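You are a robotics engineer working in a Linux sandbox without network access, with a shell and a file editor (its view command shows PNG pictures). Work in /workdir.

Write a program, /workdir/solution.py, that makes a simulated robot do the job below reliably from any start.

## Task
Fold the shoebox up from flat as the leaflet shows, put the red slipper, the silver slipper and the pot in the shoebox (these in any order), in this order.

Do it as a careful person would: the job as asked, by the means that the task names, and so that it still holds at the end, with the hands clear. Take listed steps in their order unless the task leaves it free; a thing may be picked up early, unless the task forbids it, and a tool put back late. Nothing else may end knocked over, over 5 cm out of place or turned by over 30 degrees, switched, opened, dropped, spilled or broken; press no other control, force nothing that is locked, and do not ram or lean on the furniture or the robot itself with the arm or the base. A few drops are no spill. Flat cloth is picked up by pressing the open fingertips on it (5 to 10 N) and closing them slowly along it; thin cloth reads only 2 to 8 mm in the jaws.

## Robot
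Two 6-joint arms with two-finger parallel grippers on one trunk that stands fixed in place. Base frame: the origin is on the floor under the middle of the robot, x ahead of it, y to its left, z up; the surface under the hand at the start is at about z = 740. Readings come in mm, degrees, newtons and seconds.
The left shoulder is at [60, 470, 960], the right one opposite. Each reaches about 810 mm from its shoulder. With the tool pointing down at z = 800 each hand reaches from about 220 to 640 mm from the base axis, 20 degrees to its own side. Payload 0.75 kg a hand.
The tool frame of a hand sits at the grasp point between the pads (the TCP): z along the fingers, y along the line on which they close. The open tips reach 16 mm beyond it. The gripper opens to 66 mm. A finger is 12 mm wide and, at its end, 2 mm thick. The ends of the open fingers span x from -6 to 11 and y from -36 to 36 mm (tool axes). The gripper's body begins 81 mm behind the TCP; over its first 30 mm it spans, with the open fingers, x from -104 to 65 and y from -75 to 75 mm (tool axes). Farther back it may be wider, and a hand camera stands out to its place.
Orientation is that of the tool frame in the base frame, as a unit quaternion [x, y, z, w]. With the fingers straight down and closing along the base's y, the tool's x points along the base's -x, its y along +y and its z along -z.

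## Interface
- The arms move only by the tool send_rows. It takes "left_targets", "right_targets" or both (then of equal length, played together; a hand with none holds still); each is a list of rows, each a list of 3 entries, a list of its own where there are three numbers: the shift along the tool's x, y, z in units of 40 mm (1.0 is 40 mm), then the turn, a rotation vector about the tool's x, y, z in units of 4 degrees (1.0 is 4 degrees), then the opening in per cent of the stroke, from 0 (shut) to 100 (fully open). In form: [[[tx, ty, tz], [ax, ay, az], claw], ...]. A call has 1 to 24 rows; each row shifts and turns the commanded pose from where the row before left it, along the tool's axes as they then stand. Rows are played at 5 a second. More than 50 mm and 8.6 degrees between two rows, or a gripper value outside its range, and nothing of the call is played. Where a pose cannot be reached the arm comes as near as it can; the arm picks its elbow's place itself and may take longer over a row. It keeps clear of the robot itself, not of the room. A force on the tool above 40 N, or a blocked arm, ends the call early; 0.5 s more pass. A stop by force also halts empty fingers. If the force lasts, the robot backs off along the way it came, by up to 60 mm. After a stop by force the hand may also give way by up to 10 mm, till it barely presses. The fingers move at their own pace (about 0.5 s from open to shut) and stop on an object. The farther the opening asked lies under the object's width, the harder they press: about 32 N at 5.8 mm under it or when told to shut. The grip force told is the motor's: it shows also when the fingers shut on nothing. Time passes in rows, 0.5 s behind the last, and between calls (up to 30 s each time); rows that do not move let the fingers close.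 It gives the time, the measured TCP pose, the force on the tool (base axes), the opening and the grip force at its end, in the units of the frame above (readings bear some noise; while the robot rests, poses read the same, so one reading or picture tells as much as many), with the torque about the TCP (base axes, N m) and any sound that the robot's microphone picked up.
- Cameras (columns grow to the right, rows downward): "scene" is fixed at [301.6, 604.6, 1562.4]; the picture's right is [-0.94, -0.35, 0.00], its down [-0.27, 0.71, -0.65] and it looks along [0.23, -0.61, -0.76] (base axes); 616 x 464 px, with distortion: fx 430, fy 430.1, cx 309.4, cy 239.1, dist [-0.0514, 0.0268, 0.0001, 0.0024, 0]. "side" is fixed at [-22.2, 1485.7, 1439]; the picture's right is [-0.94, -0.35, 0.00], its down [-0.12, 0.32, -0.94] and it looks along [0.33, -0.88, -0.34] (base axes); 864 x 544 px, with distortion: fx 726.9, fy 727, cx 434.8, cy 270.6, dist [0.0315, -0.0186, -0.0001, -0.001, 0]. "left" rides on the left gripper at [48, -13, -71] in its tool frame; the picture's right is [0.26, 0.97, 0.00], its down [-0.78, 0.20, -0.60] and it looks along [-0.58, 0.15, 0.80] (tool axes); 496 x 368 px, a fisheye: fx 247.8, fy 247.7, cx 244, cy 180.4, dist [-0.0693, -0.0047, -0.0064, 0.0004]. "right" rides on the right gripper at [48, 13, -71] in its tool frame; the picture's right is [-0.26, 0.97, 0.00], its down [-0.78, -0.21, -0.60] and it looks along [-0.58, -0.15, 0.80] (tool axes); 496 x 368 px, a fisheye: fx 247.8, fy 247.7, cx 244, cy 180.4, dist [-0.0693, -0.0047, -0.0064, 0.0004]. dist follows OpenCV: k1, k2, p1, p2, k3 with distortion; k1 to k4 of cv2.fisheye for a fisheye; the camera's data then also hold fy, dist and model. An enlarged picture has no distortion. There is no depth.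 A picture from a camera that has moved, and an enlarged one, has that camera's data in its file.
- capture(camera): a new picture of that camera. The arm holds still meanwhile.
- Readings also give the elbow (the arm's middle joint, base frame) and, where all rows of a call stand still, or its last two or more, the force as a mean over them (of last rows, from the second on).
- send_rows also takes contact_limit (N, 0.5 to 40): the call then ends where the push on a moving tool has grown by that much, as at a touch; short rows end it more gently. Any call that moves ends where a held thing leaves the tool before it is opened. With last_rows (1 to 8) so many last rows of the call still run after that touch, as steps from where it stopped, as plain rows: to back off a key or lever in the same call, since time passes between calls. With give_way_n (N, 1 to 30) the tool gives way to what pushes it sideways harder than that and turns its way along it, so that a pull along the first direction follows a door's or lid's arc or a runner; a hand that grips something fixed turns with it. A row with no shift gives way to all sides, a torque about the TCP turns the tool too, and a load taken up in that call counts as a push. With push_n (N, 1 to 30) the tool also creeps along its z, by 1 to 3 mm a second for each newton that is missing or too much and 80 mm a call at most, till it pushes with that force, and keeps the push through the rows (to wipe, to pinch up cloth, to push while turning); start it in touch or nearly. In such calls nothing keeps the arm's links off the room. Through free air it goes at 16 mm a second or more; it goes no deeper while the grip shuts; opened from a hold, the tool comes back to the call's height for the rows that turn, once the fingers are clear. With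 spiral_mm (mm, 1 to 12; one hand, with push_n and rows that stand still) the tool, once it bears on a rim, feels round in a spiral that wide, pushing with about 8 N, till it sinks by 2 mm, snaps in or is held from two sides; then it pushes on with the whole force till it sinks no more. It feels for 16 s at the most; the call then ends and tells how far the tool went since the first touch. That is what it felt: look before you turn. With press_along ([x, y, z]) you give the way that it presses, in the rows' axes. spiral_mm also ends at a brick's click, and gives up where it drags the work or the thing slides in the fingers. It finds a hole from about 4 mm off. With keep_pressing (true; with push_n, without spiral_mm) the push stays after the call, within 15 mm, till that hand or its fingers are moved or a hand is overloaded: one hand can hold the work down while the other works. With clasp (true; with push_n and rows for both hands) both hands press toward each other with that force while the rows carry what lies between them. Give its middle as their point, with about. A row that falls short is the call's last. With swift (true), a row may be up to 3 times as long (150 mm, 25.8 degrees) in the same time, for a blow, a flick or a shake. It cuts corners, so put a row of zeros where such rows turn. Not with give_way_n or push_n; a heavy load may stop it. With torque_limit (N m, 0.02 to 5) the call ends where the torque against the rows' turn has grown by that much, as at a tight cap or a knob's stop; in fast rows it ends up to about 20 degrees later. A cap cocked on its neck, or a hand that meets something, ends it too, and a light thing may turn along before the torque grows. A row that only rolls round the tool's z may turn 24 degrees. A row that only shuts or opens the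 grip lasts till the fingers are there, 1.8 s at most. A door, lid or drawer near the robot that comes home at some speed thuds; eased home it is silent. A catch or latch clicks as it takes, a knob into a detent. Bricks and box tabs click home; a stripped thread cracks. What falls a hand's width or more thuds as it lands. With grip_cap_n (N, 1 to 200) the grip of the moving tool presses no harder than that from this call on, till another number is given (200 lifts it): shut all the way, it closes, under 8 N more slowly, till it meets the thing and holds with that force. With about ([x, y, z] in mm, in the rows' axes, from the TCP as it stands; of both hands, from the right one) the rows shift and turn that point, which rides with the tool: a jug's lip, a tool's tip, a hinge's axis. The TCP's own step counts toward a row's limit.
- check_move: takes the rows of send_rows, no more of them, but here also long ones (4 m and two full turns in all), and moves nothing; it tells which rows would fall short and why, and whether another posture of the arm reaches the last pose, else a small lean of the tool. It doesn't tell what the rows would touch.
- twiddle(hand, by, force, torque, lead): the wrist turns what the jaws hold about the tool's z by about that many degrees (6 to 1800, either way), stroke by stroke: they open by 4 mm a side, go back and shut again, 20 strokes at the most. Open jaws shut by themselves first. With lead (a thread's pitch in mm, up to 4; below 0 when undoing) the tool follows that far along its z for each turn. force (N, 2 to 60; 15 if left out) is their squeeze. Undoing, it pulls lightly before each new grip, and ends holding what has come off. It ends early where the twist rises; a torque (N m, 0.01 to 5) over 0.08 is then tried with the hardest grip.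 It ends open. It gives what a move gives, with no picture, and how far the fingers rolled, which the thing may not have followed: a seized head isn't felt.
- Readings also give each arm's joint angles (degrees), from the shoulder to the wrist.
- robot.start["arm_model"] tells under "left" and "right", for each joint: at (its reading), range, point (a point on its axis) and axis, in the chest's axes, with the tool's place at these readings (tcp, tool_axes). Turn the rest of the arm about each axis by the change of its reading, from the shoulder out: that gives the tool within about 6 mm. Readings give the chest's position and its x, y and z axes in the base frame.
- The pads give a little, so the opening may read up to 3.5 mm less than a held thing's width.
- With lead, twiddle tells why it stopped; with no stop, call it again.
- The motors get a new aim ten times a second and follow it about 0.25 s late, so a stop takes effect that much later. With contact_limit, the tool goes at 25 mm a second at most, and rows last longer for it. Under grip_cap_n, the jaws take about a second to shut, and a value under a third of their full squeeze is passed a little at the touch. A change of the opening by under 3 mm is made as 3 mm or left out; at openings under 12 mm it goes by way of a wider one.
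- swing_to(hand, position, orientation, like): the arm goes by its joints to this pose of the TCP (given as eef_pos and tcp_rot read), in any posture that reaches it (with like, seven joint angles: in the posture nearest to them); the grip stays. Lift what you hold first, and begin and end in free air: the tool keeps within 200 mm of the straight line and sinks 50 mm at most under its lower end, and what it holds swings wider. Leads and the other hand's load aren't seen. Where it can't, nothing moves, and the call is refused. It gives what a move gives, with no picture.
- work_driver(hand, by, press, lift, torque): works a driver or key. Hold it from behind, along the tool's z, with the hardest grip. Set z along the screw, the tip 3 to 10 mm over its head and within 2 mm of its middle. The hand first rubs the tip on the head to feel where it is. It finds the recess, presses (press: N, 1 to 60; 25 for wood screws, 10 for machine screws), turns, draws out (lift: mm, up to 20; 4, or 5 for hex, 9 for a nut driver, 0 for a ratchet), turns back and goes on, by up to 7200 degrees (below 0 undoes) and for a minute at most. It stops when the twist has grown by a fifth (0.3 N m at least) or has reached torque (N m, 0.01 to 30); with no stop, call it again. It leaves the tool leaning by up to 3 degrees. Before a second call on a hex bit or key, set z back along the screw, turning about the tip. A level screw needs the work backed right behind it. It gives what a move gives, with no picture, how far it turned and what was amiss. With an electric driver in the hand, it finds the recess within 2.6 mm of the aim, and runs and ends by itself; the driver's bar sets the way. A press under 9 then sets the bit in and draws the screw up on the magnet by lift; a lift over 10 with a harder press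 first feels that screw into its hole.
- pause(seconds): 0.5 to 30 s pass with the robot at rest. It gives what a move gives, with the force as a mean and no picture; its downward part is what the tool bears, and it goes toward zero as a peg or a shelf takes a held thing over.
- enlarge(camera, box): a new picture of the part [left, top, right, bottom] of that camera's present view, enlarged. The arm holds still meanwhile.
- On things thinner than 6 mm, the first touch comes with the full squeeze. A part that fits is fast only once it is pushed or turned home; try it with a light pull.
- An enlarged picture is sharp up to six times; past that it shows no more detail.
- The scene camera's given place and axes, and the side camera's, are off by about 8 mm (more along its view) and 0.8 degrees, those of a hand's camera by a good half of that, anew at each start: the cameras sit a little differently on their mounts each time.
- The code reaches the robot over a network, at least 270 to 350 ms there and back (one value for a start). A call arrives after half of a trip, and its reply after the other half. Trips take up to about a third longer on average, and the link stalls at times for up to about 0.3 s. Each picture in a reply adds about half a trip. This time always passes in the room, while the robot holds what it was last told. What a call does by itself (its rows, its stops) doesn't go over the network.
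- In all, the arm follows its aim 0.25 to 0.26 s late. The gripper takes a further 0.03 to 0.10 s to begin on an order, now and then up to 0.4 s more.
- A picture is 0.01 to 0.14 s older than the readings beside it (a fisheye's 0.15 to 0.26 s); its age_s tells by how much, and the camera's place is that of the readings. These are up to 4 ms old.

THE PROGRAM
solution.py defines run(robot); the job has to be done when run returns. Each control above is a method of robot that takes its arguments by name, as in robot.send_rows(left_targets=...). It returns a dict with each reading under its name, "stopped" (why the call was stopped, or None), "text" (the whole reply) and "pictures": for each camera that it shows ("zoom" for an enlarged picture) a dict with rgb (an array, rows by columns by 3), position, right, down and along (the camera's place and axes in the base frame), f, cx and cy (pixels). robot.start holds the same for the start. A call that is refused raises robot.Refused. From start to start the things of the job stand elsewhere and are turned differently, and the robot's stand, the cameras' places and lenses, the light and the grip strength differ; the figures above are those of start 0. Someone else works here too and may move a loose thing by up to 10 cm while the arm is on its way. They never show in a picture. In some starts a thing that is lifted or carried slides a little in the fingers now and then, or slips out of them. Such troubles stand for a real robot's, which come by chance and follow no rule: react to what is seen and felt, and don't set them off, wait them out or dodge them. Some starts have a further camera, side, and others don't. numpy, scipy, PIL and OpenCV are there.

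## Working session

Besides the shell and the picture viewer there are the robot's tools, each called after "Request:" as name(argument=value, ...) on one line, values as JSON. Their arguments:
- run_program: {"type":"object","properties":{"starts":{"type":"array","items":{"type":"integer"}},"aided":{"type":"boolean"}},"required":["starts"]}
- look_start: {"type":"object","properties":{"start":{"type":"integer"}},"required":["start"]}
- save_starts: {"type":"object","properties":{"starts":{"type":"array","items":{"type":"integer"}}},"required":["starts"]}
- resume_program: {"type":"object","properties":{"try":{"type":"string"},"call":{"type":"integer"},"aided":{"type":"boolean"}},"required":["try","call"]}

Start 0 reads:
time: 0.0
left_eef_pos: [328.8, 130.7, 1048.9]
left_tcp_rot: [0.0, 1.0, 0.004, -0.005]
left_force: [0.2, -1.3, -0.2]
left_moment: [-0.03, -0.01, -0.01]
left_opening: 66.1
left_finger_force: 0.1
left_joint angles: [51.6, 15.2, 0.0, 72.0, 0.1, 93.5, 51.5]
left_elbow: [144.1, 364.0, 1234.0]
right_eef_pos: [317.2, -157.3, 1072.8]
right_tcp_rot: [-0.001, 1.0, -0.004, -0.003]
right_force: [-0.1, -0.1, -0.4]
right_moment: [0.02, -0.01, -0.01]
right_opening: 66.1
right_finger_force: 0.1
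right_joint angles: [50.6, 9.4, 0.0, 75.5, 0.0, 95.7, 50.4]
right_elbow: [128.9, -387.1, 1246.1]
chest position: [0.2, 0.1, 960.0]
chest axes: [[1.0, 0.0004, 0.0], [-0.0004, 1.0, 0.0], [0.0, 0.0, 1.0]]
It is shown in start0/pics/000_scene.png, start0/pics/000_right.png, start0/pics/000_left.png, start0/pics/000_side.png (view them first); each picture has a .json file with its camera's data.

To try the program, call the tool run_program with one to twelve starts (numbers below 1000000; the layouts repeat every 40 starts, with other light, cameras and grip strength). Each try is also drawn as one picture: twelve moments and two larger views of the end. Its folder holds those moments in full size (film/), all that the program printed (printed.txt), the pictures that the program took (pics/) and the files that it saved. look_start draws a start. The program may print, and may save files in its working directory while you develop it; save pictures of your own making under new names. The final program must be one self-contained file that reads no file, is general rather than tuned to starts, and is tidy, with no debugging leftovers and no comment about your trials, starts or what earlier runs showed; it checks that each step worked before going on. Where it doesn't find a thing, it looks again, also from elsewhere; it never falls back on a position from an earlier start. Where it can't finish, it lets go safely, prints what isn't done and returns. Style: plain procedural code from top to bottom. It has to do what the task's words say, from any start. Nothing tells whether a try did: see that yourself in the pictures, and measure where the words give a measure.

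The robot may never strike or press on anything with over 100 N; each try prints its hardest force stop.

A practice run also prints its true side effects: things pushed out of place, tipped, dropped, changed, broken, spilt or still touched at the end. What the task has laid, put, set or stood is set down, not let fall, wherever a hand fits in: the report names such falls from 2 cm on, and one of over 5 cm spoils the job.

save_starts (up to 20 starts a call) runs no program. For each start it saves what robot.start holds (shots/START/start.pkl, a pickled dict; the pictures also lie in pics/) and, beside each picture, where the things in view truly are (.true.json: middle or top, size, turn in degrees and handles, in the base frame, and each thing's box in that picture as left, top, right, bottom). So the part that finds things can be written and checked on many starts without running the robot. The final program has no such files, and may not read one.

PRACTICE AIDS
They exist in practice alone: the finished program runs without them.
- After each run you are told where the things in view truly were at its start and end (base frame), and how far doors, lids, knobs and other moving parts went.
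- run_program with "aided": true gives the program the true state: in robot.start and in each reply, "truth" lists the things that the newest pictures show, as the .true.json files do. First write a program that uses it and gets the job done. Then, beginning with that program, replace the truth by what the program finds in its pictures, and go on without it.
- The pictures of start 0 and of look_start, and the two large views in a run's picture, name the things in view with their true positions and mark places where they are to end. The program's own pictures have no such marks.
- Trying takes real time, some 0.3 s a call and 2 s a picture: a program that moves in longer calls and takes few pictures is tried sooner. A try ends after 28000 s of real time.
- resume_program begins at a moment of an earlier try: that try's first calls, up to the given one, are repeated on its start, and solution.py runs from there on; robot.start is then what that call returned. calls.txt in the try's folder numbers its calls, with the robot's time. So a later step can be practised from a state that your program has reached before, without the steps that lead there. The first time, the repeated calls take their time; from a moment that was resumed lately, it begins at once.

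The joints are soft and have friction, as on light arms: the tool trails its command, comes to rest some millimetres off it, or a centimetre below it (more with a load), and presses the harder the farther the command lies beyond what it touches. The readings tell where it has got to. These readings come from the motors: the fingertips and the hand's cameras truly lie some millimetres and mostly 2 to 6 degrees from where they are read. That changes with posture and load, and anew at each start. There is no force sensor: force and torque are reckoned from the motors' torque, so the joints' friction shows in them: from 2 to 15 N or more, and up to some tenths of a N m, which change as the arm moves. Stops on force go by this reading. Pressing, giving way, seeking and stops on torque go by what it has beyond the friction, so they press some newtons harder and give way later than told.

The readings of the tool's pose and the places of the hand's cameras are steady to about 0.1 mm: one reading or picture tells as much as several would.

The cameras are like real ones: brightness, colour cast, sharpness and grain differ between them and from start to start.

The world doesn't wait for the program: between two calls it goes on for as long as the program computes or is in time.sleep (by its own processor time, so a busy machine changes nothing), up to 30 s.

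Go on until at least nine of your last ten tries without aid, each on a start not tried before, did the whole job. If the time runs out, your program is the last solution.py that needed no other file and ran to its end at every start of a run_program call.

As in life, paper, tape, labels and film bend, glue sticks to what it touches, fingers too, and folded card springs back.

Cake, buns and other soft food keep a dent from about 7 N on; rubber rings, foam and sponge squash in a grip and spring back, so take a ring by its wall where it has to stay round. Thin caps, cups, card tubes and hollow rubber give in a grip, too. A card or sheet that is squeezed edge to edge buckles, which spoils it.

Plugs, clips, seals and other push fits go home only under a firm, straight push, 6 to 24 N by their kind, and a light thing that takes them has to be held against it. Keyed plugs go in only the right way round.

```bash
cd /workdir && ls -laR . | head -50 && nproc && free -g && python3 -c "import cv2, scipy, numpy; print(cv2.__version__, scipy.__version__, numpy.__version__)"; python3 --version; pip list 2>/dev/null
```

```text
.:
total 16
drwxr-xr-x  4 agent agent 4096 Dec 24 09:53 .
drwxr-xr-x 22 root  root  4096 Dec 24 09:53 ..
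drwxr-xr-x  2 agent agent 4096 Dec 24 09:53 pics
drwxr-xr-x  3 agent agent 4096 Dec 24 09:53 start0

./pics:
total 8
drwxr-xr-x 2 agent agent 4096 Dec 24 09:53 .
drwxr-xr-x 4 agent agent 4096 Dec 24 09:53 ..

./start0:
total 12
drwxr-xr-x 3 agent agent 4096 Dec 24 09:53 .
drwxr-xr-x 4 agent agent 4096 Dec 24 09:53 ..
drwxr-xr-x 2 agent agent 4096 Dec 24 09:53 pics

./start0/pics:
total 1568
drwxr-xr-x 2 agent agent   4096 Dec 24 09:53 .
drwxr-xr-x 3 agent agent   4096 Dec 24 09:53 ..
-rw-r--r-- 1 agent agent    273 Jan  1  1970 000_left.json
-rw-r--r-- 1 agent agent 285551 Jan  1  1970 000_left.png
-rw-r--r-- 1 agent agent    276 Jan  1  1970 000_right.json
-rw-r--r-- 1 agent agent 243965 Jan  1  1970 000_right.png
-rw-r--r-- 1 agent agent    274 Jan  1  1970 000_scene.json
-rw-r--r-- 1 agent agent 398150 Jan  1  1970 000_scene.png
-rw-r--r-- 1 agent agent    274 Jan  1  1970 000_side.json
-rw-r--r-- 1 agent agent 646922 Jan  1  1970 000_side.png
2
               total        used        free      shared  buff/cache   available
Mem:               3           0           3           0           0           3
Swap:              0           0           0
4.12.0 1.16.1 2.3.5
Python 3.13.15
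```

View /workdir/start0/pics/000_scene.png

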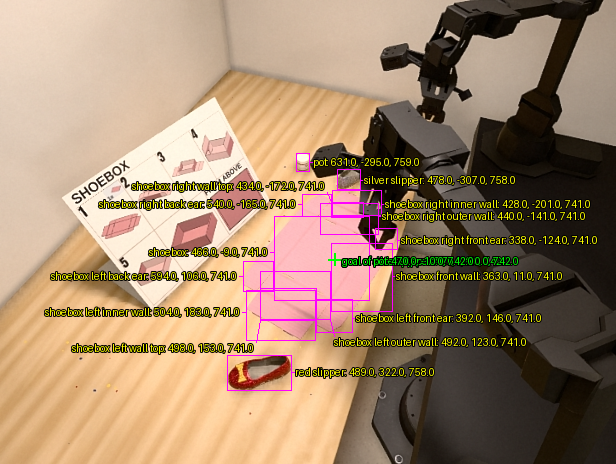

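View /workdir/start0/pics/000_right.png

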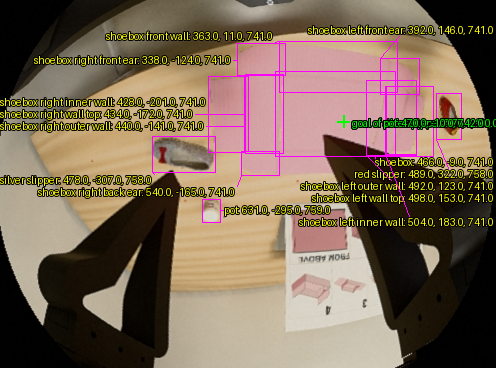

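View /workdir/start0/pics/000_left.png

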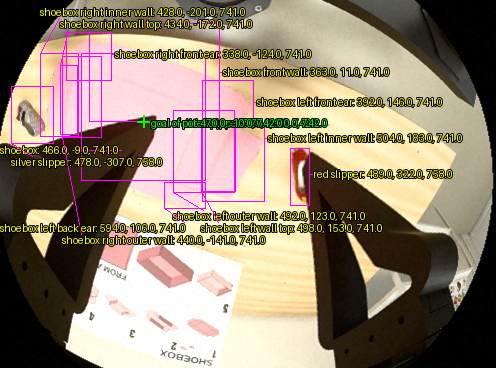

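View /workdir/start0/pics/000_side.png

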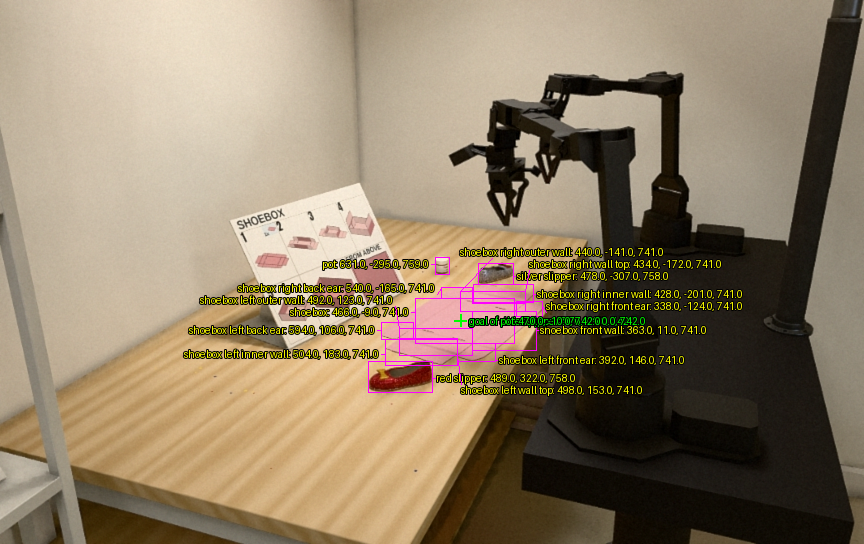

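Request:
save_starts(starts=[0,1,2,3,4,5,6,7,8,9,10,11,12,13,14,15,16,17,18,19])

```text
shots/0: start.pkl, pics/000_scene.true.json, pics/000_right.true.json, pics/000_left.true.json, pics/000_side.true.json
shots/1: start.pkl, pics/000_scene.true.json, pics/000_right.true.json, pics/000_left.true.json, pics/000_side.true.json
shots/2: start.pkl, pics/000_scene.true.json, pics/000_right.true.json, pics/000_left.true.json, pics/000_side.true.json
shots/3: start.pkl, pics/000_scene.true.json, pics/000_right.true.json, pics/000_left.true.json, pics/000_side.true.json
shots/4: start.pkl, pics/000_scene.true.json, pics/000_right.true.json, pics/000_left.true.json, pics/000_side.true.json
shots/5: start.pkl, pics/000_scene.true.json, pics/000_right.true.json, pics/000_left.true.json, pics/000_side.true.json
shots/6: start.pkl, pics/000_scene.true.json, pics/000_right.true.json, pics/000_left.true.json, pics/000_side.true.json
shots/7: start.pkl, pics/000_scene.true.json, pics/000_right.true.json, pics/000_left.true.json, pics/000_side.true.json
shots/8: start.pkl, pics/000_scene.true.json, pics/000_right.true.json, pics/000_left.true.json, pics/000_side.true.json
shots/9: start.pkl, pics/000_scene.true.json, pics/000_right.true.json, pics/000_left.true.json, pics/000_side.true.json
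shots/10: start.pkl, pics/000_scene.true.json, pics/000_right.true.json, pics/000_left.true.json, pics/000_side.true.json
shots/11: start.pkl, pics/000_scene.true.json, pics/000_right.true.json, pics/000_left.true.json, pics/000_side.true.json
shots/12: start.pkl, pics/000_scene.true.json, pics/000_right.true.json, pics/000_left.true.json, pics/000_side.true.json
shots/13: start.pkl, pics/000_scene.true.json, pics/000_right.true.json, pics/000_left.true.json, pics/000_side.true.json
shots/14: start.pkl, pics/000_scene.true.json, pics/000_right.true.json, pics/000_left.true.json, pics/000_side.true.json
shots/15: start.pkl, pics/000_scene.true.json, pics/000_right.true.json, pics/000_left.true.json, pics/000_side.true.json
shots/16: start.pkl, pics/000_scene.true.json, pics/000_right.true.json, pics/000_left.true.json, pics/000_side.true.json
shots/17: start.pkl, pics/000_scene.true.json, pics/000_right.true.json, pics/000_left.true.json, pics/000_side.true.json
shots/18: start.pkl, pics/000_scene.true.json, pics/000_right.true.json, pics/000_left.true.json, pics/000_side.true.json
shots/19: start.pkl, pics/000_scene.true.json, pics/000_right.true.json, pics/000_left.true.json, pics/000_side.true.json
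```

```bash
cd /workdir && cat start0/pics/*.json; ls -R . | head -60
```

```text
{"position": [281.0, 116.8, 1120.6], "right": [-0.2537, 0.9673, 0.0097], "down": [0.7804, 0.1987, 0.593], "along": [0.5717, 0.1579, -0.8051], "f": 247.8, "cx": 244.0, "cy": 180.4, "fy": 247.7, "dist": [-0.0693, -0.0047, -0.0064, 0.0004], "model": "fisheye", "age_s": 0.225}{"position": [269.3, -145.0, 1143.5], "right": [0.2556, 0.9667, -0.0107], "down": [0.7786, -0.1993, 0.595], "along": [0.5731, -0.1604, -0.8036], "f": 247.8, "cx": 244.0, "cy": 180.4, "fy": 247.7, "dist": [-0.0693, -0.0047, -0.0064, 0.0004], "model": "fisheye", "age_s": 0.231}{"position": [301.6, 604.6, 1562.4], "right": [-0.9356, -0.353, 0.0], "down": [-0.2688, 0.7124, -0.6483], "along": [0.2289, -0.6066, -0.7614], "f": 430.0, "cx": 309.4, "cy": 239.1, "fy": 430.1, "dist": [-0.0514, 0.0268, 0.0001, 0.0024, 0], "model": "radial", "age_s": 0.122}{"position": [-22.2, 1485.7, 1439.0], "right": [-0.9371, -0.349, 0.0], "down": [-0.1193, 0.3205, -0.9397], "along": [0.328, -0.8806, -0.342], "f": 726.9, "cx": 434.8, "cy": 270.6, "fy": 727.0, "dist": [0.0315, -0.0186, -0.0001, -0.001, 0], "model": "radial", "age_s": 0.111}.:
pics
shots
start0

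./pics:

./shots:
0
1
10
11
12
13
14
15
16
17
18
19
2
3
4
5
6
7
8
9

./shots/0:
pics
start.pkl

./shots/0/pics:
000_left.json
000_left.png
000_left.true.json
000_right.json
000_right.png
000_right.true.json
000_scene.json
000_scene.png
000_scene.true.json
000_side.json
000_side.png
000_side.true.json

./shots/1:
pics
start.pkl

./shots/1/pics:
000_left.json
000_left.png
000_left.true.json
000_right.json
000_right.png
000_right.true.json
000_scene.json
000_scene.png
```

Request:
save_starts(starts=[20,21,22,23,24,25,26,27,28,29,30,31,32,33,34,35,36,37,38,39])

```text
shots/20: start.pkl, pics/000_scene.true.json, pics/000_right.true.json, pics/000_left.true.json, pics/000_side.true.json
shots/21: start.pkl, pics/000_scene.true.json, pics/000_right.true.json, pics/000_left.true.json, pics/000_side.true.json
shots/22: start.pkl, pics/000_scene.true.json, pics/000_right.true.json, pics/000_left.true.json, pics/000_side.true.json
shots/23: start.pkl, pics/000_scene.true.json, pics/000_right.true.json, pics/000_left.true.json, pics/000_side.true.json
shots/24: start.pkl, pics/000_scene.true.json, pics/000_right.true.json, pics/000_left.true.json, pics/000_side.true.json
shots/25: start.pkl, pics/000_scene.true.json, pics/000_right.true.json, pics/000_left.true.json, pics/000_side.true.json
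shots/26: start.pkl, pics/000_scene.true.json, pics/000_right.true.json, pics/000_left.true.json, pics/000_side.true.json
shots/27: start.pkl, pics/000_scene.true.json, pics/000_right.true.json, pics/000_left.true.json, pics/000_side.true.json
shots/28: start.pkl, pics/000_scene.true.json, pics/000_right.true.json, pics/000_left.true.json, pics/000_side.true.json
shots/29: start.pkl, pics/000_scene.true.json, pics/000_right.true.json, pics/000_left.true.json, pics/000_side.true.json
shots/30: start.pkl, pics/000_scene.true.json, pics/000_right.true.json, pics/000_left.true.json, pics/000_side.true.json
shots/31: start.pkl, pics/000_scene.true.json, pics/000_right.true.json, pics/000_left.true.json, pics/000_side.true.json
shots/32: start.pkl, pics/000_scene.true.json, pics/000_right.true.json, pics/000_left.true.json, pics/000_side.true.json
shots/33: start.pkl, pics/000_scene.true.json, pics/000_right.true.json, pics/000_left.true.json, pics/000_side.true.json
shots/34: start.pkl, pics/000_scene.true.json, pics/000_right.true.json, pics/000_left.true.json, pics/000_side.true.json
shots/35: start.pkl, pics/000_scene.true.json, pics/000_right.true.json, pics/000_left.true.json, pics/000_side.true.json
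shots/36: start.pkl, pics/000_scene.true.json, pics/000_right.true.json, pics/000_left.true.json, pics/000_side.true.json
shots/37: start.pkl, pics/000_scene.true.json, pics/000_right.true.json, pics/000_left.true.json, pics/000_side.true.json
shots/38: start.pkl, pics/000_scene.true.json, pics/000_right.true.json, pics/000_left.true.json, pics/000_side.true.json
shots/39: start.pkl, pics/000_scene.true.json, pics/000_right.true.json, pics/000_left.true.json, pics/000_side.true.json
```

```bash
cd /workdir && cat shots/0/pics/000_scene.true.json; echo; python3 -c "
import pickle
s=pickle.load(open('shots/0/start.pkl','rb'))
for k,v in s.items():
    if k=='pictures':
        for c,p in v.items(): print(c,{a:(b if a!='rgb' else b.shape) for a,b in p.items()})
    else: print(k,':',v)
"
```

```text
{"time_s": 0.0, "things": [{"name": "shoebox", "centre": [466.0, -9.0, 741.0], "size": [211.0, 152.0, 2.0], "yaw": -101.0, "tilt": 0, "foot_top_z": [740.0, 742.0], "box": [274, 216, 369, 300]}, {"name": "red slipper", "centre": [489.0, 322.0, 758.0], "size": [54.0, 127.0, 36.0], "yaw": 126.0, "tilt": 0, "foot_top_z": [740.0, 777.0], "box": [227, 355, 291, 390]}, {"name": "shoebox inside", "top": [470.0, -10.0, 742.0], "size": [172.0, 126.0], "yaw": -101.0}, {"name": "silver slipper", "centre": [478.0, -307.0, 758.0], "size": [54.0, 127.0, 36.0], "yaw": -26.0, "tilt": 0, "foot_top_z": [740.0, 777.0], "box": [337, 169, 360, 189]}, {"name": "pot", "centre": [631.0, -295.0, 759.0], "size": [37.0, 37.0, 39.0], "yaw": -79.0, "tilt": 0, "foot_top_z": [740.0, 779.0], "box": [296, 153, 309, 171]}, {"name": "shoebox left front ear", "centre": [392.0, 146.0, 741.0], "handles": [[401.0, 174.0, 741.0]], "moves": "turns", "axis": [0.98, -0.19, 0.0], "pivot": [383.0, 112.0, 741.0], "now": 0.0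, "shut_open": [90.0, 0.0], "box": [316, 299, 352, 332]}, {"name": "shoebox right front ear", "centre": [338.0, -124.0, 741.0], "handles": [[336.0, -154.0, 741.0]], "moves": "turns", "axis": [-0.98, 0.19, 0.0], "pivot": [343.0, -90.0, 741.0], "now": 0.0, "shut_open": [90.0, 0.0], "box": [375, 228, 397, 249]}, {"name": "shoebox front wall", "centre": [363.0, 11.0, 741.0], "moves": "turns", "axis": [0.19, 0.98, 0.0], "pivot": [391.0, 5.0, 741.0], "now": 0.0, "shut_open": [90.0, 0.0], "box": [331, 243, 392, 311]}, {"name": "shoebox left outer wall", "centre": [492.0, 123.0, 741.0], "moves": "turns", "axis": [0.98, -0.19, 0.0], "pivot": [486.0, 94.0, 741.0], "now": 0.0, "shut_open": [90.0, 0.0], "box": [260, 271, 330, 319]}, {"name": "shoebox right wall top", "centre": [434.0, -172.0, 741.0], "moves": "turns", "axis": [-0.98, 0.19, 0.0], "pivot": [434.0, -169.0, 741.0], "now": 0.0, "shut_open": [90.0, 0.0], "box": [331, 202, 363, 217]}, {"name": "shoebox left wall top", "centre": [498.0, 153.0, 741.0], "moves": "turns", "axis": [0.98, -0.19, 0.0], "pivot": [498.0, 150.0, 741.0], "now": 0.0, "shut_open": [90.0, 0.0], "box": [260, 288, 316, 320]}, {"name": "shoebox right inner wall", "centre": [428.0, -201.0, 741.0], "handles": [[424.0, -221.0, 741.0]], "moves": "turns", "axis": [-0.98, 0.19, 0.0], "pivot": [433.0, -174.0, 741.0], "now": 0.0, "shut_open": [90.0, 0.0], "box": [332, 190, 381, 215]}, {"name": "shoebox right outer wall", "centre": [440.0, -141.0, 741.0], "moves": "turns", "axis": [-0.98, 0.19, 0.0], "pivot": [445.0, -113.0, 741.0], "now": 0.0, "shut_open": [90.0, 0.0], "box": [320, 203, 378, 234]}, {"name": "shoebox left inner wall", "centre": [504.0, 183.0, 741.0], "handles": [[508.0, 202.0, 741.0]], "moves": "turns", "axis": [0.98, -0.19, 0.0], "pivot": [498.0,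 155.0, 741.0], "now": 0.0, "shut_open": [90.0, 0.0], "box": [246, 290, 315, 340]}, {"name": "shoebox right back ear", "centre": [540.0, -165.0, 741.0], "handles": [[531.0, -193.0, 741.0]], "moves": "turns", "axis": [-0.98, 0.19, 0.0], "pivot": [549.0, -131.0, 741.0], "now": 0.0, "shut_open": [90.0, 0.0], "box": [302, 194, 331, 216]}, {"name": "shoebox left back ear", "centre": [594.0, 106.0, 741.0], "handles": [[596.0, 136.0, 741.0]], "moves": "turns", "axis": [0.98, -0.19, 0.0], "pivot": [589.0, 72.0, 741.0], "now": 0.0, "shut_open": [90.0, 0.0], "box": [243, 261, 273, 291]}]}
stopped : None
text : time: 0.0
left_eef_pos: [328.8, 130.7, 1048.9]
left_tcp_rot: [0.0, 1.0, 0.004, -0.005]
left_force: [0.2, -1.3, -0.2]
left_moment: [-0.03, -0.01, -0.01]
left_opening: 66.1
left_finger_force: 0.1
left_joint angles: [51.6, 15.2, 0.0, 72.0, 0.1, 93.5, 51.5]
left_elbow: [144.1, 364.0, 1234.0]
right_eef_pos: [317.2, -157.3, 1072.8]
right_tcp_rot: [-0.001, 1.0, -0.004, -0.003]
right_force: [-0.1, -0.1, -0.4]
right_moment: [0.02, -0.01, -0.01]
right_opening: 66.1
right_finger_force: 0.1
right_joint angles: [50.6, 9.4, 0.0, 75.5, 0.0, 95.7, 50.4]
right_elbow: [128.9, -387.1, 1246.1]
chest position: [0.2, 0.1, 960.0]
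chest axes: [[1.0, 0.0004, 0.0], [-0.0004, 1.0, 0.0], [0.0, 0.0, 1.0]]
time : 0.0
left_eef_pos : [328.8, 130.7, 1048.9]
left_tcp_rot : [0.0, 1.0, 0.004, -0.005]
left_force : [0.2, -1.3, -0.2]
left_moment : [-0.03, -0.01, -0.01]
left_opening : 66.1
left_finger_force : 0.1
left_joint angles : [51.6, 15.2, 0.0, 72.0, 0.1, 93.5, 51.5]
left_elbow : [144.1, 364.0, 1234.0]
right_eef_pos : [317.2, -157.3, 1072.8]
right_tcp_rot : [-0.001, 1.0, -0.004, -0.003]
right_force : [-0.1, -0.1, -0.4]
right_moment : [0.02, -0.01, -0.01]
right_opening : 66.1
right_finger_force : 0.1
right_joint angles : [50.6, 9.4, 0.0, 75.5, 0.0, 95.7, 50.4]
right_elbow : [128.9, -387.1, 1246.1]
chest position : [0.2, 0.1, 960.0]
chest axes : [[1.0, 0.0004, 0.0], [-0.0004, 1.0, 0.0], [0.0, 0.0, 1.0]]
scene {'position': array([ 301.6,  604.6, 1562.4]), 'right': array([-0.9356, -0.353 ,  0.    ]), 'down': array([-0.2688,  0.7124, -0.6483]), 'along': array([ 0.2289, -0.6066, -0.7614]), 'f': 430.0, 'cx': 309.4, 'cy': 239.1, 'fy': 430.1, 'dist': array([-0.0514,  0.0268,  0.0001,  0.0024,  0.    ]), 'model': 'radial', 'age_s': 0.122, 'rgb': (464, 616, 3)}
right {'position': array([ 269.3, -145. , 1143.5]), 'right': array([ 0.2556,  0.9667, -0.0107]), 'down': array([ 0.7786, -0.1993,  0.595 ]), 'along': array([ 0.5731, -0.1604, -0.8036]), 'f': 247.8, 'cx': 244.0, 'cy': 180.4, 'fy': 247.7, 'dist': array([-0.0693, -0.0047, -0.0064,  0.0004]), 'model': 'fisheye', 'age_s': 0.231, 'rgb': (368, 496, 3)}
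left {'position': array([ 281. ,  116.8, 1120.6]), 'right': array([-0.2537,  0.9673,  0.0097]), 'down': array([0.7804, 0.1987, 0.593 ]), 'along': array([ 0.5717,  0.1579, -0.8051]), 'f': 247.8, 'cx': 244.0, 'cy': 180.4, 'fy': 247.7, 'dist': array([-0.0693, -0.0047, -0.0064,  0.0004]), 'model': 'fisheye', 'age_s': 0.225, 'rgb': (368, 496, 3)}
side {'position': array([ -22.2, 1485.7, 1439. ]), 'right': array([-0.9371, -0.349 ,  0.    ]), 'down': array([-0.1193,  0.3205, -0.9397]), 'along': array([ 0.328 , -0.8806, -0.342 ]), 'f': 726.9, 'cx': 434.8, 'cy': 270.6, 'fy': 727.0, 'dist': array([ 0.0315, -0.0186, -0.0001, -0.001 ,  0.    ]), 'model': 'radial', 'age_s': 0.111, 'rgb': (544, 864, 3)}
arm_model : {'left': {'at': [51.58, 15.17, 0.0, 72.05, 0.08, 93.52, 51.46], 'range': [[-175.0, 175.0], [-104.0, 70.0], [0.0, 0.0], [2.0, 178.0], [-175.0, 175.0], [-105.0, 126.0], [-175.0, 175.0]], 'point': [[60.0, 470.0, -48.0], [60.0, 470.0, 0.0], [60.0, 470.0, 0.0], [144.5, 363.5, 274.0], [268.6, 207.0, 283.7], [330.7, 128.7, 288.6], [329.8, 129.7, 183.8]], 'axis': [[0.0, 0.0, -1.0], [0.7834, 0.6215, 0.0], [0.0, 0.0, 0.0], [0.7834, 0.6215, 0.0], [-0.6207, 0.7825, -0.0486], [0.7835, 0.6214, -0.0014], [0.0091, -0.0092, 0.9999]], 'slides': [False, False, False, False, False, False, False], 'tcp': [329.0, 130.6, 88.8], 'tool_axes': [[-1.0, 0.0012, 0.0083], [0.0013, 1.0, 0.0092], [-0.0083, 0.0092, -0.9999]]}, 'right': {'at': [50.56, 9.44, 0.0, 75.5, -0.01, 95.7, 50.43], 'range': [[-175.0, 175.0], [-104.0, 70.0], [0.0, 0.0], [2.0, 178.0], [-175.0, 175.0], [-105.0, 126.0], [-175.0, 175.0]], 'point': [[60.0, -470.0, -48.1], [60.0, -470.0, 0.0], [60.0, -470.0, 0.0], [128.6, -386.6, 286.2], [255.1, -232.8, 303.8], [318.4, -155.8, 312.6], [317.7, -156.7, 207.9]], 'axis': [[0.0, 0.0, 1.0], [-0.7723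, 0.6352, 0.0], [0.0, 0.0, 0.0], [-0.7723, 0.6352, 0.0], [0.6328, 0.7693, 0.0881], [-0.7723, 0.6352, -0.0002], [-0.007, -0.0088, -0.9999]], 'slides': [False, False, False, False, False, False, False], 'tcp': [317.1, -157.6, 112.9], 'tool_axes': [[-1.0, -0.0015, 0.0062], [-0.0016, 1.0, -0.0088], [-0.0062, -0.0088, -0.9999]]}}
```

```bash
cd /workdir && mkdir -p tools view && cat > tools/mont.py <<'E'
import sys, numpy as np
from PIL import Image, ImageDraw
def mont(files, out, cols=4, w=None, labels=None):
    ims=[Image.open(f).convert('RGB') if isinstance(f,str) else Image.fromarray(f) for f in files]
    if w: ims=[i.resize((w,int(i.height*w/i.width)),Image.LANCZOS) for i in ims]
    W=max(i.width for i in ims);H=max(i.height for i in ims)
    rows=(len(ims)+cols-1)//cols
    M=Image.new('RGB',(W*cols,H*rows))
    for k,i in enumerate(ims):
        M.paste(i,((k%cols)*W,(k//cols)*H))
        d=ImageDraw.Draw(M); t=labels[k] if labels else (files[k][-28:] if isinstance(files[k],str) else str(k))
        d.rectangle([(k%cols)*W,(k//cols)*H,(k%cols)*W+6*len(t)+4,(k//cols)*H+12],fill=(0,0,0))
        d.text(((k%cols)*W+2,(k//cols)*H),t,fill=(255,255,0))
    M.save(out)
if __name__=='__main__':
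    mont(sys.argv[4:],sys.argv[1],int(sys.argv[2]),int(sys.argv[3]) or None)
E
python3 tools/mont.py view/m.png 4 480 shots/{0,1,2,3,4,5,6,7,8,9,10,11}/pics/000_scene.png
python3 - <<'E'
import json
for s in range(40):
    T={}
    for c in ['scene','left','right','side']:
        try:
            for t in json.load(open(f'/workdir/shots/{s}/pics/000_{c}.true.json'))['things']: T[t['name']]=t
        except Exception as e: print('no',c)
    b=T['shoebox']
    print(s,b['centre'],b['size'],b['yaw'],'|',' | '.join(f"{n}:{[int(x) for x in t['centre']]} {[int(x) for x in t['size']]} {int(t['yaw'])}" for n,t in T.items() if not n.startswith('shoebox')), len(T))
E
```

```text
0 [466.0, -9.0, 741.0] [211.0, 152.0, 2.0] -101.0 | red slipper:[489, 322, 758] [54, 127, 36] 126 | silver slipper:[478, -307, 758] [54, 127, 36] -26 | pot:[631, -295, 759] [37, 37, 39] -79 16
1 [449.0, 10.0, 741.0] [211.0, 152.0, 2.0] -87.0 | red slipper:[326, 319, 758] [54, 127, 36] -85 | silver slipper:[345, -300, 758] [54, 127, 36] 51 | pot:[523, -286, 759] [37, 37, 39] -93 16
2 [344.0, 32.0, 741.0] [211.0, 152.0, 2.0] -78.0 | red slipper:[330, 326, 758] [54, 127, 36] -38 | silver slipper:[346, -309, 758] [54, 127, 36] 130 | pot:[460, -290, 759] [37, 37, 39] -90 16
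3 [416.0, -155.0, 741.0] [211.0, 152.0, 2.0] -105.0 | red slipper:[446, 237, 758] [54, 127, 36] -75 | silver slipper:[459, -425, 758] [54, 127, 36] -87 | pot:[564, -390, 759] [37, 37, 39] -87 16
4 [402.0, -82.0, 741.0] [211.0, 152.0, 2.0] -116.0 | red slipper:[366, 211, 758] [54, 127, 36] 108 | silver slipper:[318, -416, 758] [54, 127, 36] 50 | pot:[479, -394, 759] [37, 37, 39] -96 16
5 [454.0, 1.0, 741.0] [211.0, 152.0, 2.0] -75.0 | red slipper:[435, 325, 758] [54, 127, 36] 174 | silver slipper:[388, -284, 758] [54, 127, 36] -93 | pot:[575, -291, 759] [37, 37, 39] -94 16
6 [429.0, -33.0, 741.0] [211.0, 152.0, 2.0] -78.0 | red slipper:[361, 340, 758] [54, 127, 36] -59 | silver slipper:[346, -316, 758] [54, 127, 36] 115 | pot:[558, -292, 759] [37, 37, 39] -90 16
7 [440.0, -29.0, 741.0] [211.0, 152.0, 2.0] -71.0 | red slipper:[444, 341, 758] [54, 127, 36] 146 | silver slipper:[363, -265, 758] [54, 127, 36] -103 | pot:[585, -291, 759] [37, 37, 39] -83 16
8 [434.0, -37.0, 741.0] [211.0, 152.0, 2.0] -63.0 | red slipper:[361, 325, 758] [54, 127, 36] 12 | silver slipper:[445, -330, 758] [54, 127, 36] -157 | pot:[583, -286, 759] [37, 37, 39] -98 16
9 [409.0, -12.0, 741.0] [211.0, 152.0, 2.0] -71.0 | red slipper:[370, 296, 758] [54, 127, 36] 107 | silver slipper:[459, -271, 758] [54, 127, 36] 96 | pot:[565, -285, 759] [37, 37, 39] -93 16
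10 [407.0, -117.0, 741.0] [211.0, 152.0, 2.0] -82.0 | red slipper:[358, 235, 758] [54, 127, 36] -75 | silver slipper:[382, -381, 758] [54, 127, 36] -74 | pot:[510, -390, 759] [37, 37, 39] -90 16
11 [437.0, 50.0, 741.0] [211.0, 152.0, 2.0] -109.0 | red slipper:[344, 379, 758] [54, 127, 36] 8 | silver slipper:[391, -279, 758] [54, 127, 36] 146 | pot:[564, -240, 759] [37, 37, 39] -81 16
12 [380.0, -85.0, 741.0] [211.0, 152.0, 2.0] -60.0 | red slipper:[428, 271, 758] [54, 127, 36] -75 | silver slipper:[335, -339, 758] [54, 127, 36] -92 | pot:[506, -345, 759] [37, 37, 39] -84 16
13 [333.0, -46.0, 741.0] [211.0, 152.0, 2.0] -56.0 | red slipper:[356, 263, 758] [54, 127, 36] 53 | silver slipper:[329, -360, 758] [54, 127, 36] 19 | pot:[484, -341, 759] [37, 37, 39] -74 16
14 [409.0, -25.0, 741.0] [211.0, 152.0, 2.0] -98.0 | red slipper:[313, 264, 758] [54, 127, 36] 107 | silver slipper:[395, -360, 758] [54, 127, 36] -151 | pot:[513, -342, 759] [37, 37, 39] -77 16
15 [380.0, -45.0, 741.0] [211.0, 152.0, 2.0] -69.0 | red slipper:[363, 299, 758] [54, 127, 36] -64 | silver slipper:[367, -363, 758] [54, 127, 36] -170 | pot:[444, -342, 759] [37, 37, 39] -106 16
16 [291.0, -88.0, 741.0] [211.0, 152.0, 2.0] -120.0 | red slipper:[362, 297, 758] [54, 127, 36] 41 | silver slipper:[327, -367, 758] [54, 127, 36] -45 | pot:[460, -340, 759] [37, 37, 39] -90 16
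17 [280.0, 46.0, 741.0] [211.0, 152.0, 2.0] 85.0 | red slipper:[348, 356, 758] [54, 127, 36] -121 | silver slipper:[296, -268, 758] [54, 127, 36] -5 | pot:[426, -241, 759] [37, 37, 39] -64 16
18 [351.0, 47.0, 741.0] [211.0, 152.0, 2.0] -77.0 | red slipper:[338, 367, 758] [54, 127, 36] -175 | silver slipper:[403, -263, 758] [54, 127, 36] 64 | pot:[524, -235, 759] [37, 37, 39] -109 16
19 [375.0, 20.0, 741.0] [211.0, 152.0, 2.0] -95.0 | red slipper:[308, 323, 758] [54, 127, 36] -141 | silver slipper:[336, -303, 758] [54, 127, 36] -120 | pot:[512, -290, 759] [37, 37, 39] -93 16
20 [381.0, 34.0, 741.0] [211.0, 152.0, 2.0] -67.0 | red slipper:[351, 299, 758] [54, 127, 36] -101 | silver slipper:[364, -364, 758] [54, 127, 36] -45 | pot:[467, -342, 759] [37, 37, 39] -89 16
21 [415.0, -16.0, 741.0] [211.0, 152.0, 2.0] -86.0 | red slipper:[399, 316, 758] [54, 127, 36] -68 | silver slipper:[360, -316, 758] [54, 127, 36] -60 | pot:[577, -293, 759] [37, 37, 39] -84 16
22 [414.0, 5.0, 741.0] [211.0, 152.0, 2.0] -72.0 | red slipper:[386, 346, 758] [54, 127, 36] 78 | silver slipper:[304, -254, 758] [54, 127, 36] -97 | pot:[517, -290, 759] [37, 37, 39] -86 16
23 [395.0, 52.0, 741.0] [211.0, 152.0, 2.0] -105.0 | red slipper:[323, 389, 758] [54, 127, 36] -164 | silver slipper:[329, -257, 758] [54, 127, 36] -104 | pot:[440, -243, 759] [37, 37, 39] -106 16
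24 [475.0, -89.0, 741.0] [211.0, 152.0, 2.0] -89.0 | red slipper:[352, 223, 758] [54, 127, 36] 113 | silver slipper:[405, -381, 758] [54, 127, 36] 101 | pot:[562, -386, 759] [37, 37, 39] -104 16
25 [460.0, -72.0, 741.0] [211.0, 152.0, 2.0] -65.0 | red slipper:[414, 280, 758] [54, 127, 36] -48 | silver slipper:[361, -356, 758] [54, 127, 36] 22 | pot:[556, -338, 759] [37, 37, 39] -109 16
26 [331.0, 14.0, 741.0] [211.0, 152.0, 2.0] 65.0 | red slipper:[334, 296, 758] [54, 127, 36] -92 | silver slipper:[307, -308, 758] [54, 127, 36] -93 | pot:[481, -345, 759] [37, 37, 39] -98 16
27 [421.0, -86.0, 741.0] [211.0, 152.0, 2.0] -71.0 | red slipper:[360, 230, 758] [54, 127, 36] 46 | silver slipper:[330, -406, 758] [54, 127, 36] -120 | pot:[510, -389, 759] [37, 37, 39] -105 16
28 [365.0, -39.0, 741.0] [211.0, 152.0, 2.0] -65.0 | red slipper:[354, 281, 758] [54, 127, 36] -135 | silver slipper:[376, -351, 758] [54, 127, 36] 0 | pot:[490, -339, 759] [37, 37, 39] -90 16
29 [258.0, -19.0, 741.0] [211.0, 152.0, 2.0] -100.0 | red slipper:[307, 342, 758] [54, 127, 36] 55 | silver slipper:[307, -304, 758] [54, 127, 36] 175 | pot:[400, -286, 759] [37, 37, 39] -106 16
30 [382.0, 1.0, 741.0] [211.0, 152.0, 2.0] -60.0 | red slipper:[353, 302, 758] [54, 127, 36] 130 | silver slipper:[334, -315, 758] [54, 127, 36] -133 | pot:[510, -290, 759] [37, 37, 39] -90 16
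31 [412.0, -57.0, 741.0] [211.0, 152.0, 2.0] -99.0 | red slipper:[324, 333, 758] [54, 127, 36] -2 | silver slipper:[306, -298, 758] [54, 127, 36] -110 | pot:[467, -293, 759] [37, 37, 39] -108 16
32 [447.0, -32.0, 741.0] [211.0, 152.0, 2.0] -65.0 | red slipper:[403, 311, 758] [54, 127, 36] -89 | silver slipper:[364, -329, 758] [54, 127, 36] 162 | pot:[559, -290, 759] [37, 37, 39] -87 16
33 [410.0, -52.0, 741.0] [211.0, 152.0, 2.0] -84.0 | red slipper:[387, 236, 758] [54, 127, 36] -94 | silver slipper:[392, -346, 758] [54, 127, 36] -74 | pot:[575, -335, 759] [37, 37, 39] -74 16
34 [449.0, -94.0, 741.0] [211.0, 152.0, 2.0] -100.0 | red slipper:[415, 274, 758] [54, 127, 36] 164 | silver slipper:[399, -376, 758] [54, 127, 36] -92 | pot:[554, -341, 759] [37, 37, 39] -63 16
35 [364.0, -162.0, 741.0] [211.0, 152.0, 2.0] -85.0 | red slipper:[370, 185, 758] [54, 127, 36] -61 | silver slipper:[344, -453, 758] [54, 127, 36] -79 | pot:[491, -443, 759] [37, 37, 39] -83 16
36 [485.0, -129.0, 741.0] [211.0, 152.0, 2.0] -83.0 | red slipper:[398, 194, 758] [54, 127, 36] 101 | silver slipper:[441, -468, 758] [54, 127, 36] -162 | pot:[556, -438, 759] [37, 37, 39] -96 16
37 [434.0, -14.0, 741.0] [211.0, 152.0, 2.0] -110.0 | red slipper:[322, 267, 758] [54, 127, 36] 84 | silver slipper:[362, -368, 758] [54, 127, 36] 43 | pot:[527, -337, 759] [37, 37, 39] -80 16
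38 [443.0, -110.0, 741.0] [211.0, 152.0, 2.0] 85.0 | red slipper:[372, 296, 758] [54, 127, 36] -5 | silver slipper:[359, -379, 758] [54, 127, 36] 113 | pot:[558, -341, 759] [37, 37, 39] -87 16
39 [411.0, -17.0, 741.0] [211.0, 152.0, 2.0] -91.0 | red slipper:[403, 336, 758] [54, 127, 36] -56 | silver slipper:[327, -298, 758] [54, 127, 36] 14 | pot:[534, -286, 759] [37, 37, 39] -86 16
```

View /workdir/view/m.png

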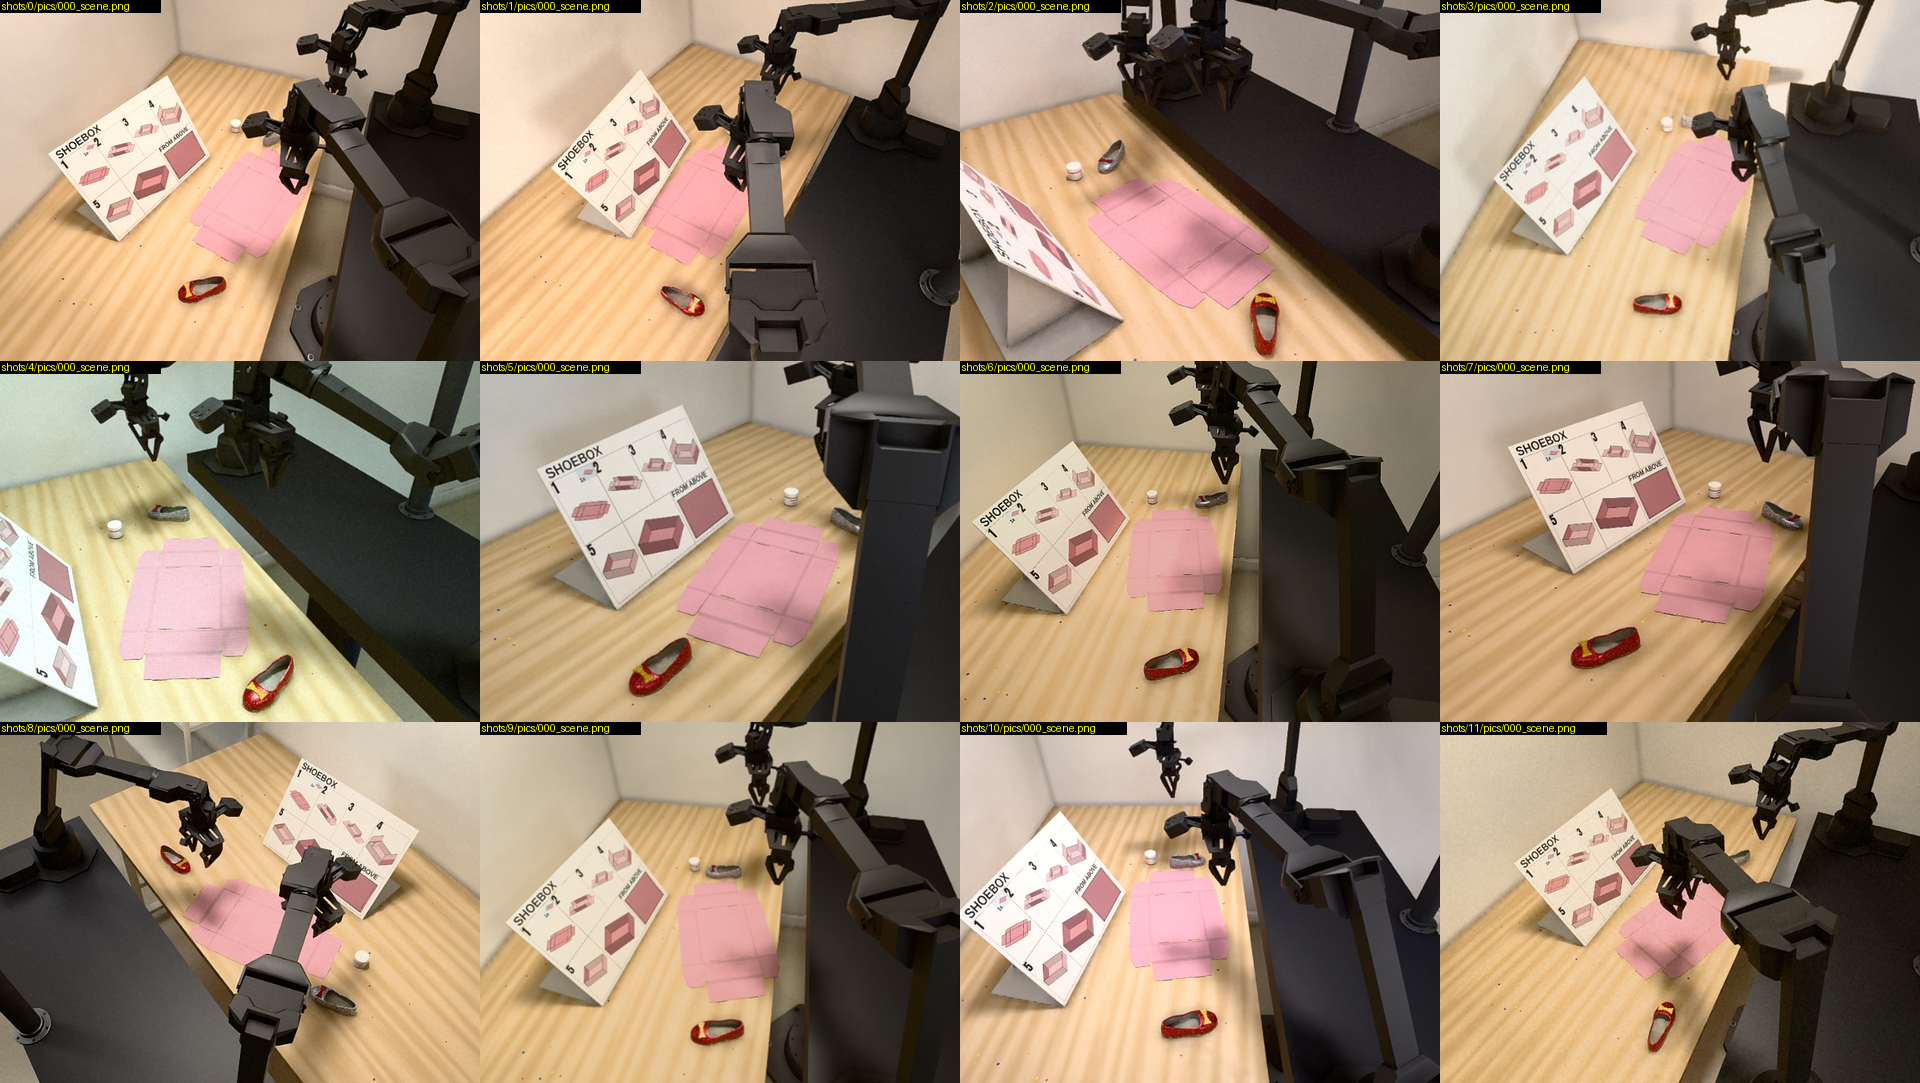

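```bash
cd /workdir && cat > solution.py <<'E'
def run(robot):
    r=robot.enlarge(camera='scene', box=[60,50,340,330]); print(r['text'])
    for b in ([70,100,170,200],[130,80,230,180],[190,60,300,170],[110,200,220,310],[170,160,280,270],[230,130,330,230],[240,190,480,390],[250,280,400,380]):
        r=robot.enlarge(camera='scene', box=b)
        print({k:(v if k!='rgb' else v.shape) for k,v in r['pictures']['zoom'].items()})
    print([k for k in dir(robot) if not k.startswith('__')])
E
```

```text
(no output)
```

Request:
run_program(starts=[5], aided=true)

```text
start 5: the program ran to its end; ended at 4 s after 9 calls; force stops 0; side effects: none; picture: runs/003_start5/film.png
truly, at the start (base frame, mm): shoebox middle [454.0, 1.0, 741.0], turned -75.0 degrees; red slipper middle [435.0, 325.0, 758.0], turned 174.0 degrees; shoebox inside top [457.0, 2.0, 742.0], turned -75.0 degrees; silver slipper middle [388.0, -284.0, 758.0], turned -93.0 degrees; pot middle [575.0, -291.0, 759.0], turned -94.0 degrees; shoebox right front ear middle [390.0, -159.0, 741.0], turned to 0.0 degrees (shut 90.0, open 0.0); shoebox right inner wall middle [505.0, -188.0, 741.0], turned to 0.0 degrees (shut 90.0, open 0.0); shoebox right wall top middle [497.0, -158.0, 741.0], turned to 0.0 degrees (shut 90.0, open 0.0); shoebox right outer wall middle [489.0, -129.0, 741.0], turned to 0.0 degrees (shut 90.0, open 0.0); shoebox front wall middle [353.0, -26.0, 741.0], turned to 0.0 degrees (shut 90.0, open 0.0); shoebox left front ear middle [318.0, 107.0, 741.0], turned to 0.0 degrees (shut 90.0, open 0.0); shoebox right back ear middle [589.0, -105.0, 741.0], turned to 0.0 degrees (shut 90.0, open 0.0); shoebox left outer wall middle [418.0, 131.0, 741.0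], turned to 0.0 degrees (shut 90.0, open 0.0); shoebox left wall top middle [410.0, 161.0, 741.0], turned to 0.0 degrees (shut 90.0, open 0.0); shoebox left inner wall middle [402.0, 190.0, 741.0], turned to 0.0 degrees (shut 90.0, open 0.0); shoebox back wall middle [554.0, 29.0, 741.0], turned to 0.0 degrees (shut 90.0, open 0.0)
truly, at the end (base frame, mm): shoebox middle [454.0, 1.0, 741.0], turned -75.0 degrees; red slipper middle [435.0, 325.0, 758.0], turned 174.0 degrees; shoebox inside top [457.0, 2.0, 742.0], turned -75.0 degrees; silver slipper middle [388.0, -284.0, 758.0], turned -93.0 degrees; pot middle [575.0, -291.0, 759.0], turned -94.0 degrees; shoebox right front ear middle [390.0, -159.0, 741.0], turned to 0.0 degrees (shut 90.0, open 0.0); shoebox right inner wall middle [505.0, -188.0, 741.0], turned to 0.0 degrees (shut 90.0, open 0.0); shoebox right wall top middle [497.0, -158.0, 741.0], turned to 0.0 degrees (shut 90.0, open 0.0); shoebox right outer wall middle [489.0, -129.0, 741.0], turned to 0.0 degrees (shut 90.0, open 0.0); shoebox front wall middle [353.0, -26.0, 741.0], turned to 0.0 degrees (shut 90.0, open 0.0); shoebox left front ear middle [318.0, 107.0, 741.0], turned to 0.0 degrees (shut 90.0, open 0.0); shoebox right back ear middle [589.0, -105.0, 741.0], turned to 0.0 degrees (shut 90.0, open 0.0); shoebox left outer wall middle [418.0, 131.0, 741.0], turned to 0.0 degrees (shut 90.0, open 0.0); shoebox left wall top middle [410.0, 161.0, 741.0], turned to 0.0 degrees (shut 90.0, open 0.0); shoebox left inner wall middle [402.0, 190.0, 741.0], turned to 0.0 degrees (shut 90.0, open 0.0); shoebox back wall middle [554.0, 29.0, 741.0], turned to 0.0 degrees (shut 90.0, open 0.0)
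truly, parts that move: shoebox right front ear turns from 90 (shut) to 0 (open) degrees: 0 at the start, 0 to 0 on the way, 0 at the end; shoebox right inner wall turns from 90 (shut) to 0 (open) degrees: 0 at the start, 0 to 0 on the way, 0 at the end; shoebox right wall top turns from 90 (shut) to 0 (open) degrees: 0 at the start, 0 to 0 on the way, 0 at the end; shoebox right outer wall turns from 90 (shut) to 0 (open) degrees: 0 at the start, 0 to 0 on the way, 0 at the end; shoebox front wall turns from 90 (shut) to 0 (open) degrees: 0 at the start, 0 to 0 on the way, 0 at the end; shoebox left front ear turns from 90 (shut) to 0 (open) degrees: 0 at the start, 0 to 0 on the way, 0 at the end; shoebox right back ear turns from 90 (shut) to 0 (open) degrees: 0 at the start, 0 to 0 on the way, 0 at the end; shoebox left outer wall turns from 90 (shut) to 0 (open) degrees: 0 at the start, 0 to 0 on the way, 0 at the end
1.63 times; it has an f, cx and cy of its own
{'position': array([  25. ,  660.7, 1357.8]), 'right': array([-0.7705, -0.6375,  0.    ]), 'down': array([-0.3708,  0.4481, -0.8134]), 'along': array([ 0.5185, -0.6267, -0.5817]), 'f': 2681.1, 'cx': 1178.6, 'cy': 640.4, 'age_s': 0.089, 'rgb': (462, 616, 3)}
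{'position': array([  25. ,  660.7, 1357.8]), 'right': array([-0.7705, -0.6375,  0.    ]), 'down': array([-0.3708,  0.4481, -0.8134]), 'along': array([ 0.5185, -0.6267, -0.5817]), 'f': 2685.6, 'cx': 902.6, 'cy': 731.6, 'age_s': 0.1, 'rgb': (462, 616, 3)}
{'position': array([  25. ,  660.7, 1357.8]), 'right': array([-0.7705, -0.6375,  0.    ]), 'down': array([-0.3708,  0.4481, -0.8134]), 'along': array([ 0.5185, -0.6267, -0.5817]), 'f': 2446.9, 'cx': 577.6, 'cy': 749.0, 'age_s': 0.091, 'rgb': (462, 616, 3)}
{'position': array([  25. ,  660.7, 1357.8]), 'right': array([-0.7705, -0.6375,  0.    ]), 'down': array([-0.3708,  0.4481, -0.8134]), 'along': array([ 0.5185, -0.6267, -0.5817]), 'f': 2456.3, 'cx': 913.8, 'cy': 164.1, 'age_s': 0.106, 'rgb': (462, 616, 3)}
{'position': array([  25. ,  660.7, 1357.8]), 'right': array([-0.7705, -0.6375,  0.    ]), 'down': array([-0.3708,  0.4481, -0.8134]), 'along': array([ 0.5185, -0.6267, -0.5817]), 'f': 2463.9, 'cx': 662.4, 'cy': 332.1, 'age_s': 0.104, 'rgb': (462, 616, 3)}
{'position': array([  25. ,  660.7, 1357.8]), 'right': array([-0.7705, -0.6375,  0.    ]), 'down': array([-0.3708,  0.4481, -0.8134]), 'along': array([ 0.5185, -0.6267, -0.5817]), 'f': 2713.0, 'cx': 443.9, 'cy': 503.9, 'age_s': 0.085, 'rgb': (462, 616, 3)}
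{'position': array([  25. ,  660.7, 1357.8]), 'right': array([-0.7705, -0.6375,  0.    ]), 'down': array([-0.3708,  0.4481, -0.8134]), 'along': array([ 0.5185, -0.6267, -0.5817]), 'f': 1354.8, 'cx': 191.2, 'cy': 113.2, 'age_s': 0.11, 'rgb': (462, 616, 3)}
{'position': array([  25. ,  660.7, 1357.8]), 'right': array([-0.7705, -0.6375,  0.    ]), 'down': array([-0.3708,  0.4481, -0.8134]), 'along': array([ 0.5185, -0.6267, -0.5817]), 'f': 2412.3, 'cx': 244.2, 'cy': -142.2, 'age_s': 0.098, 'rgb': (462, 616, 3)}
['Refused', '_answer', '_n', 'start']
```

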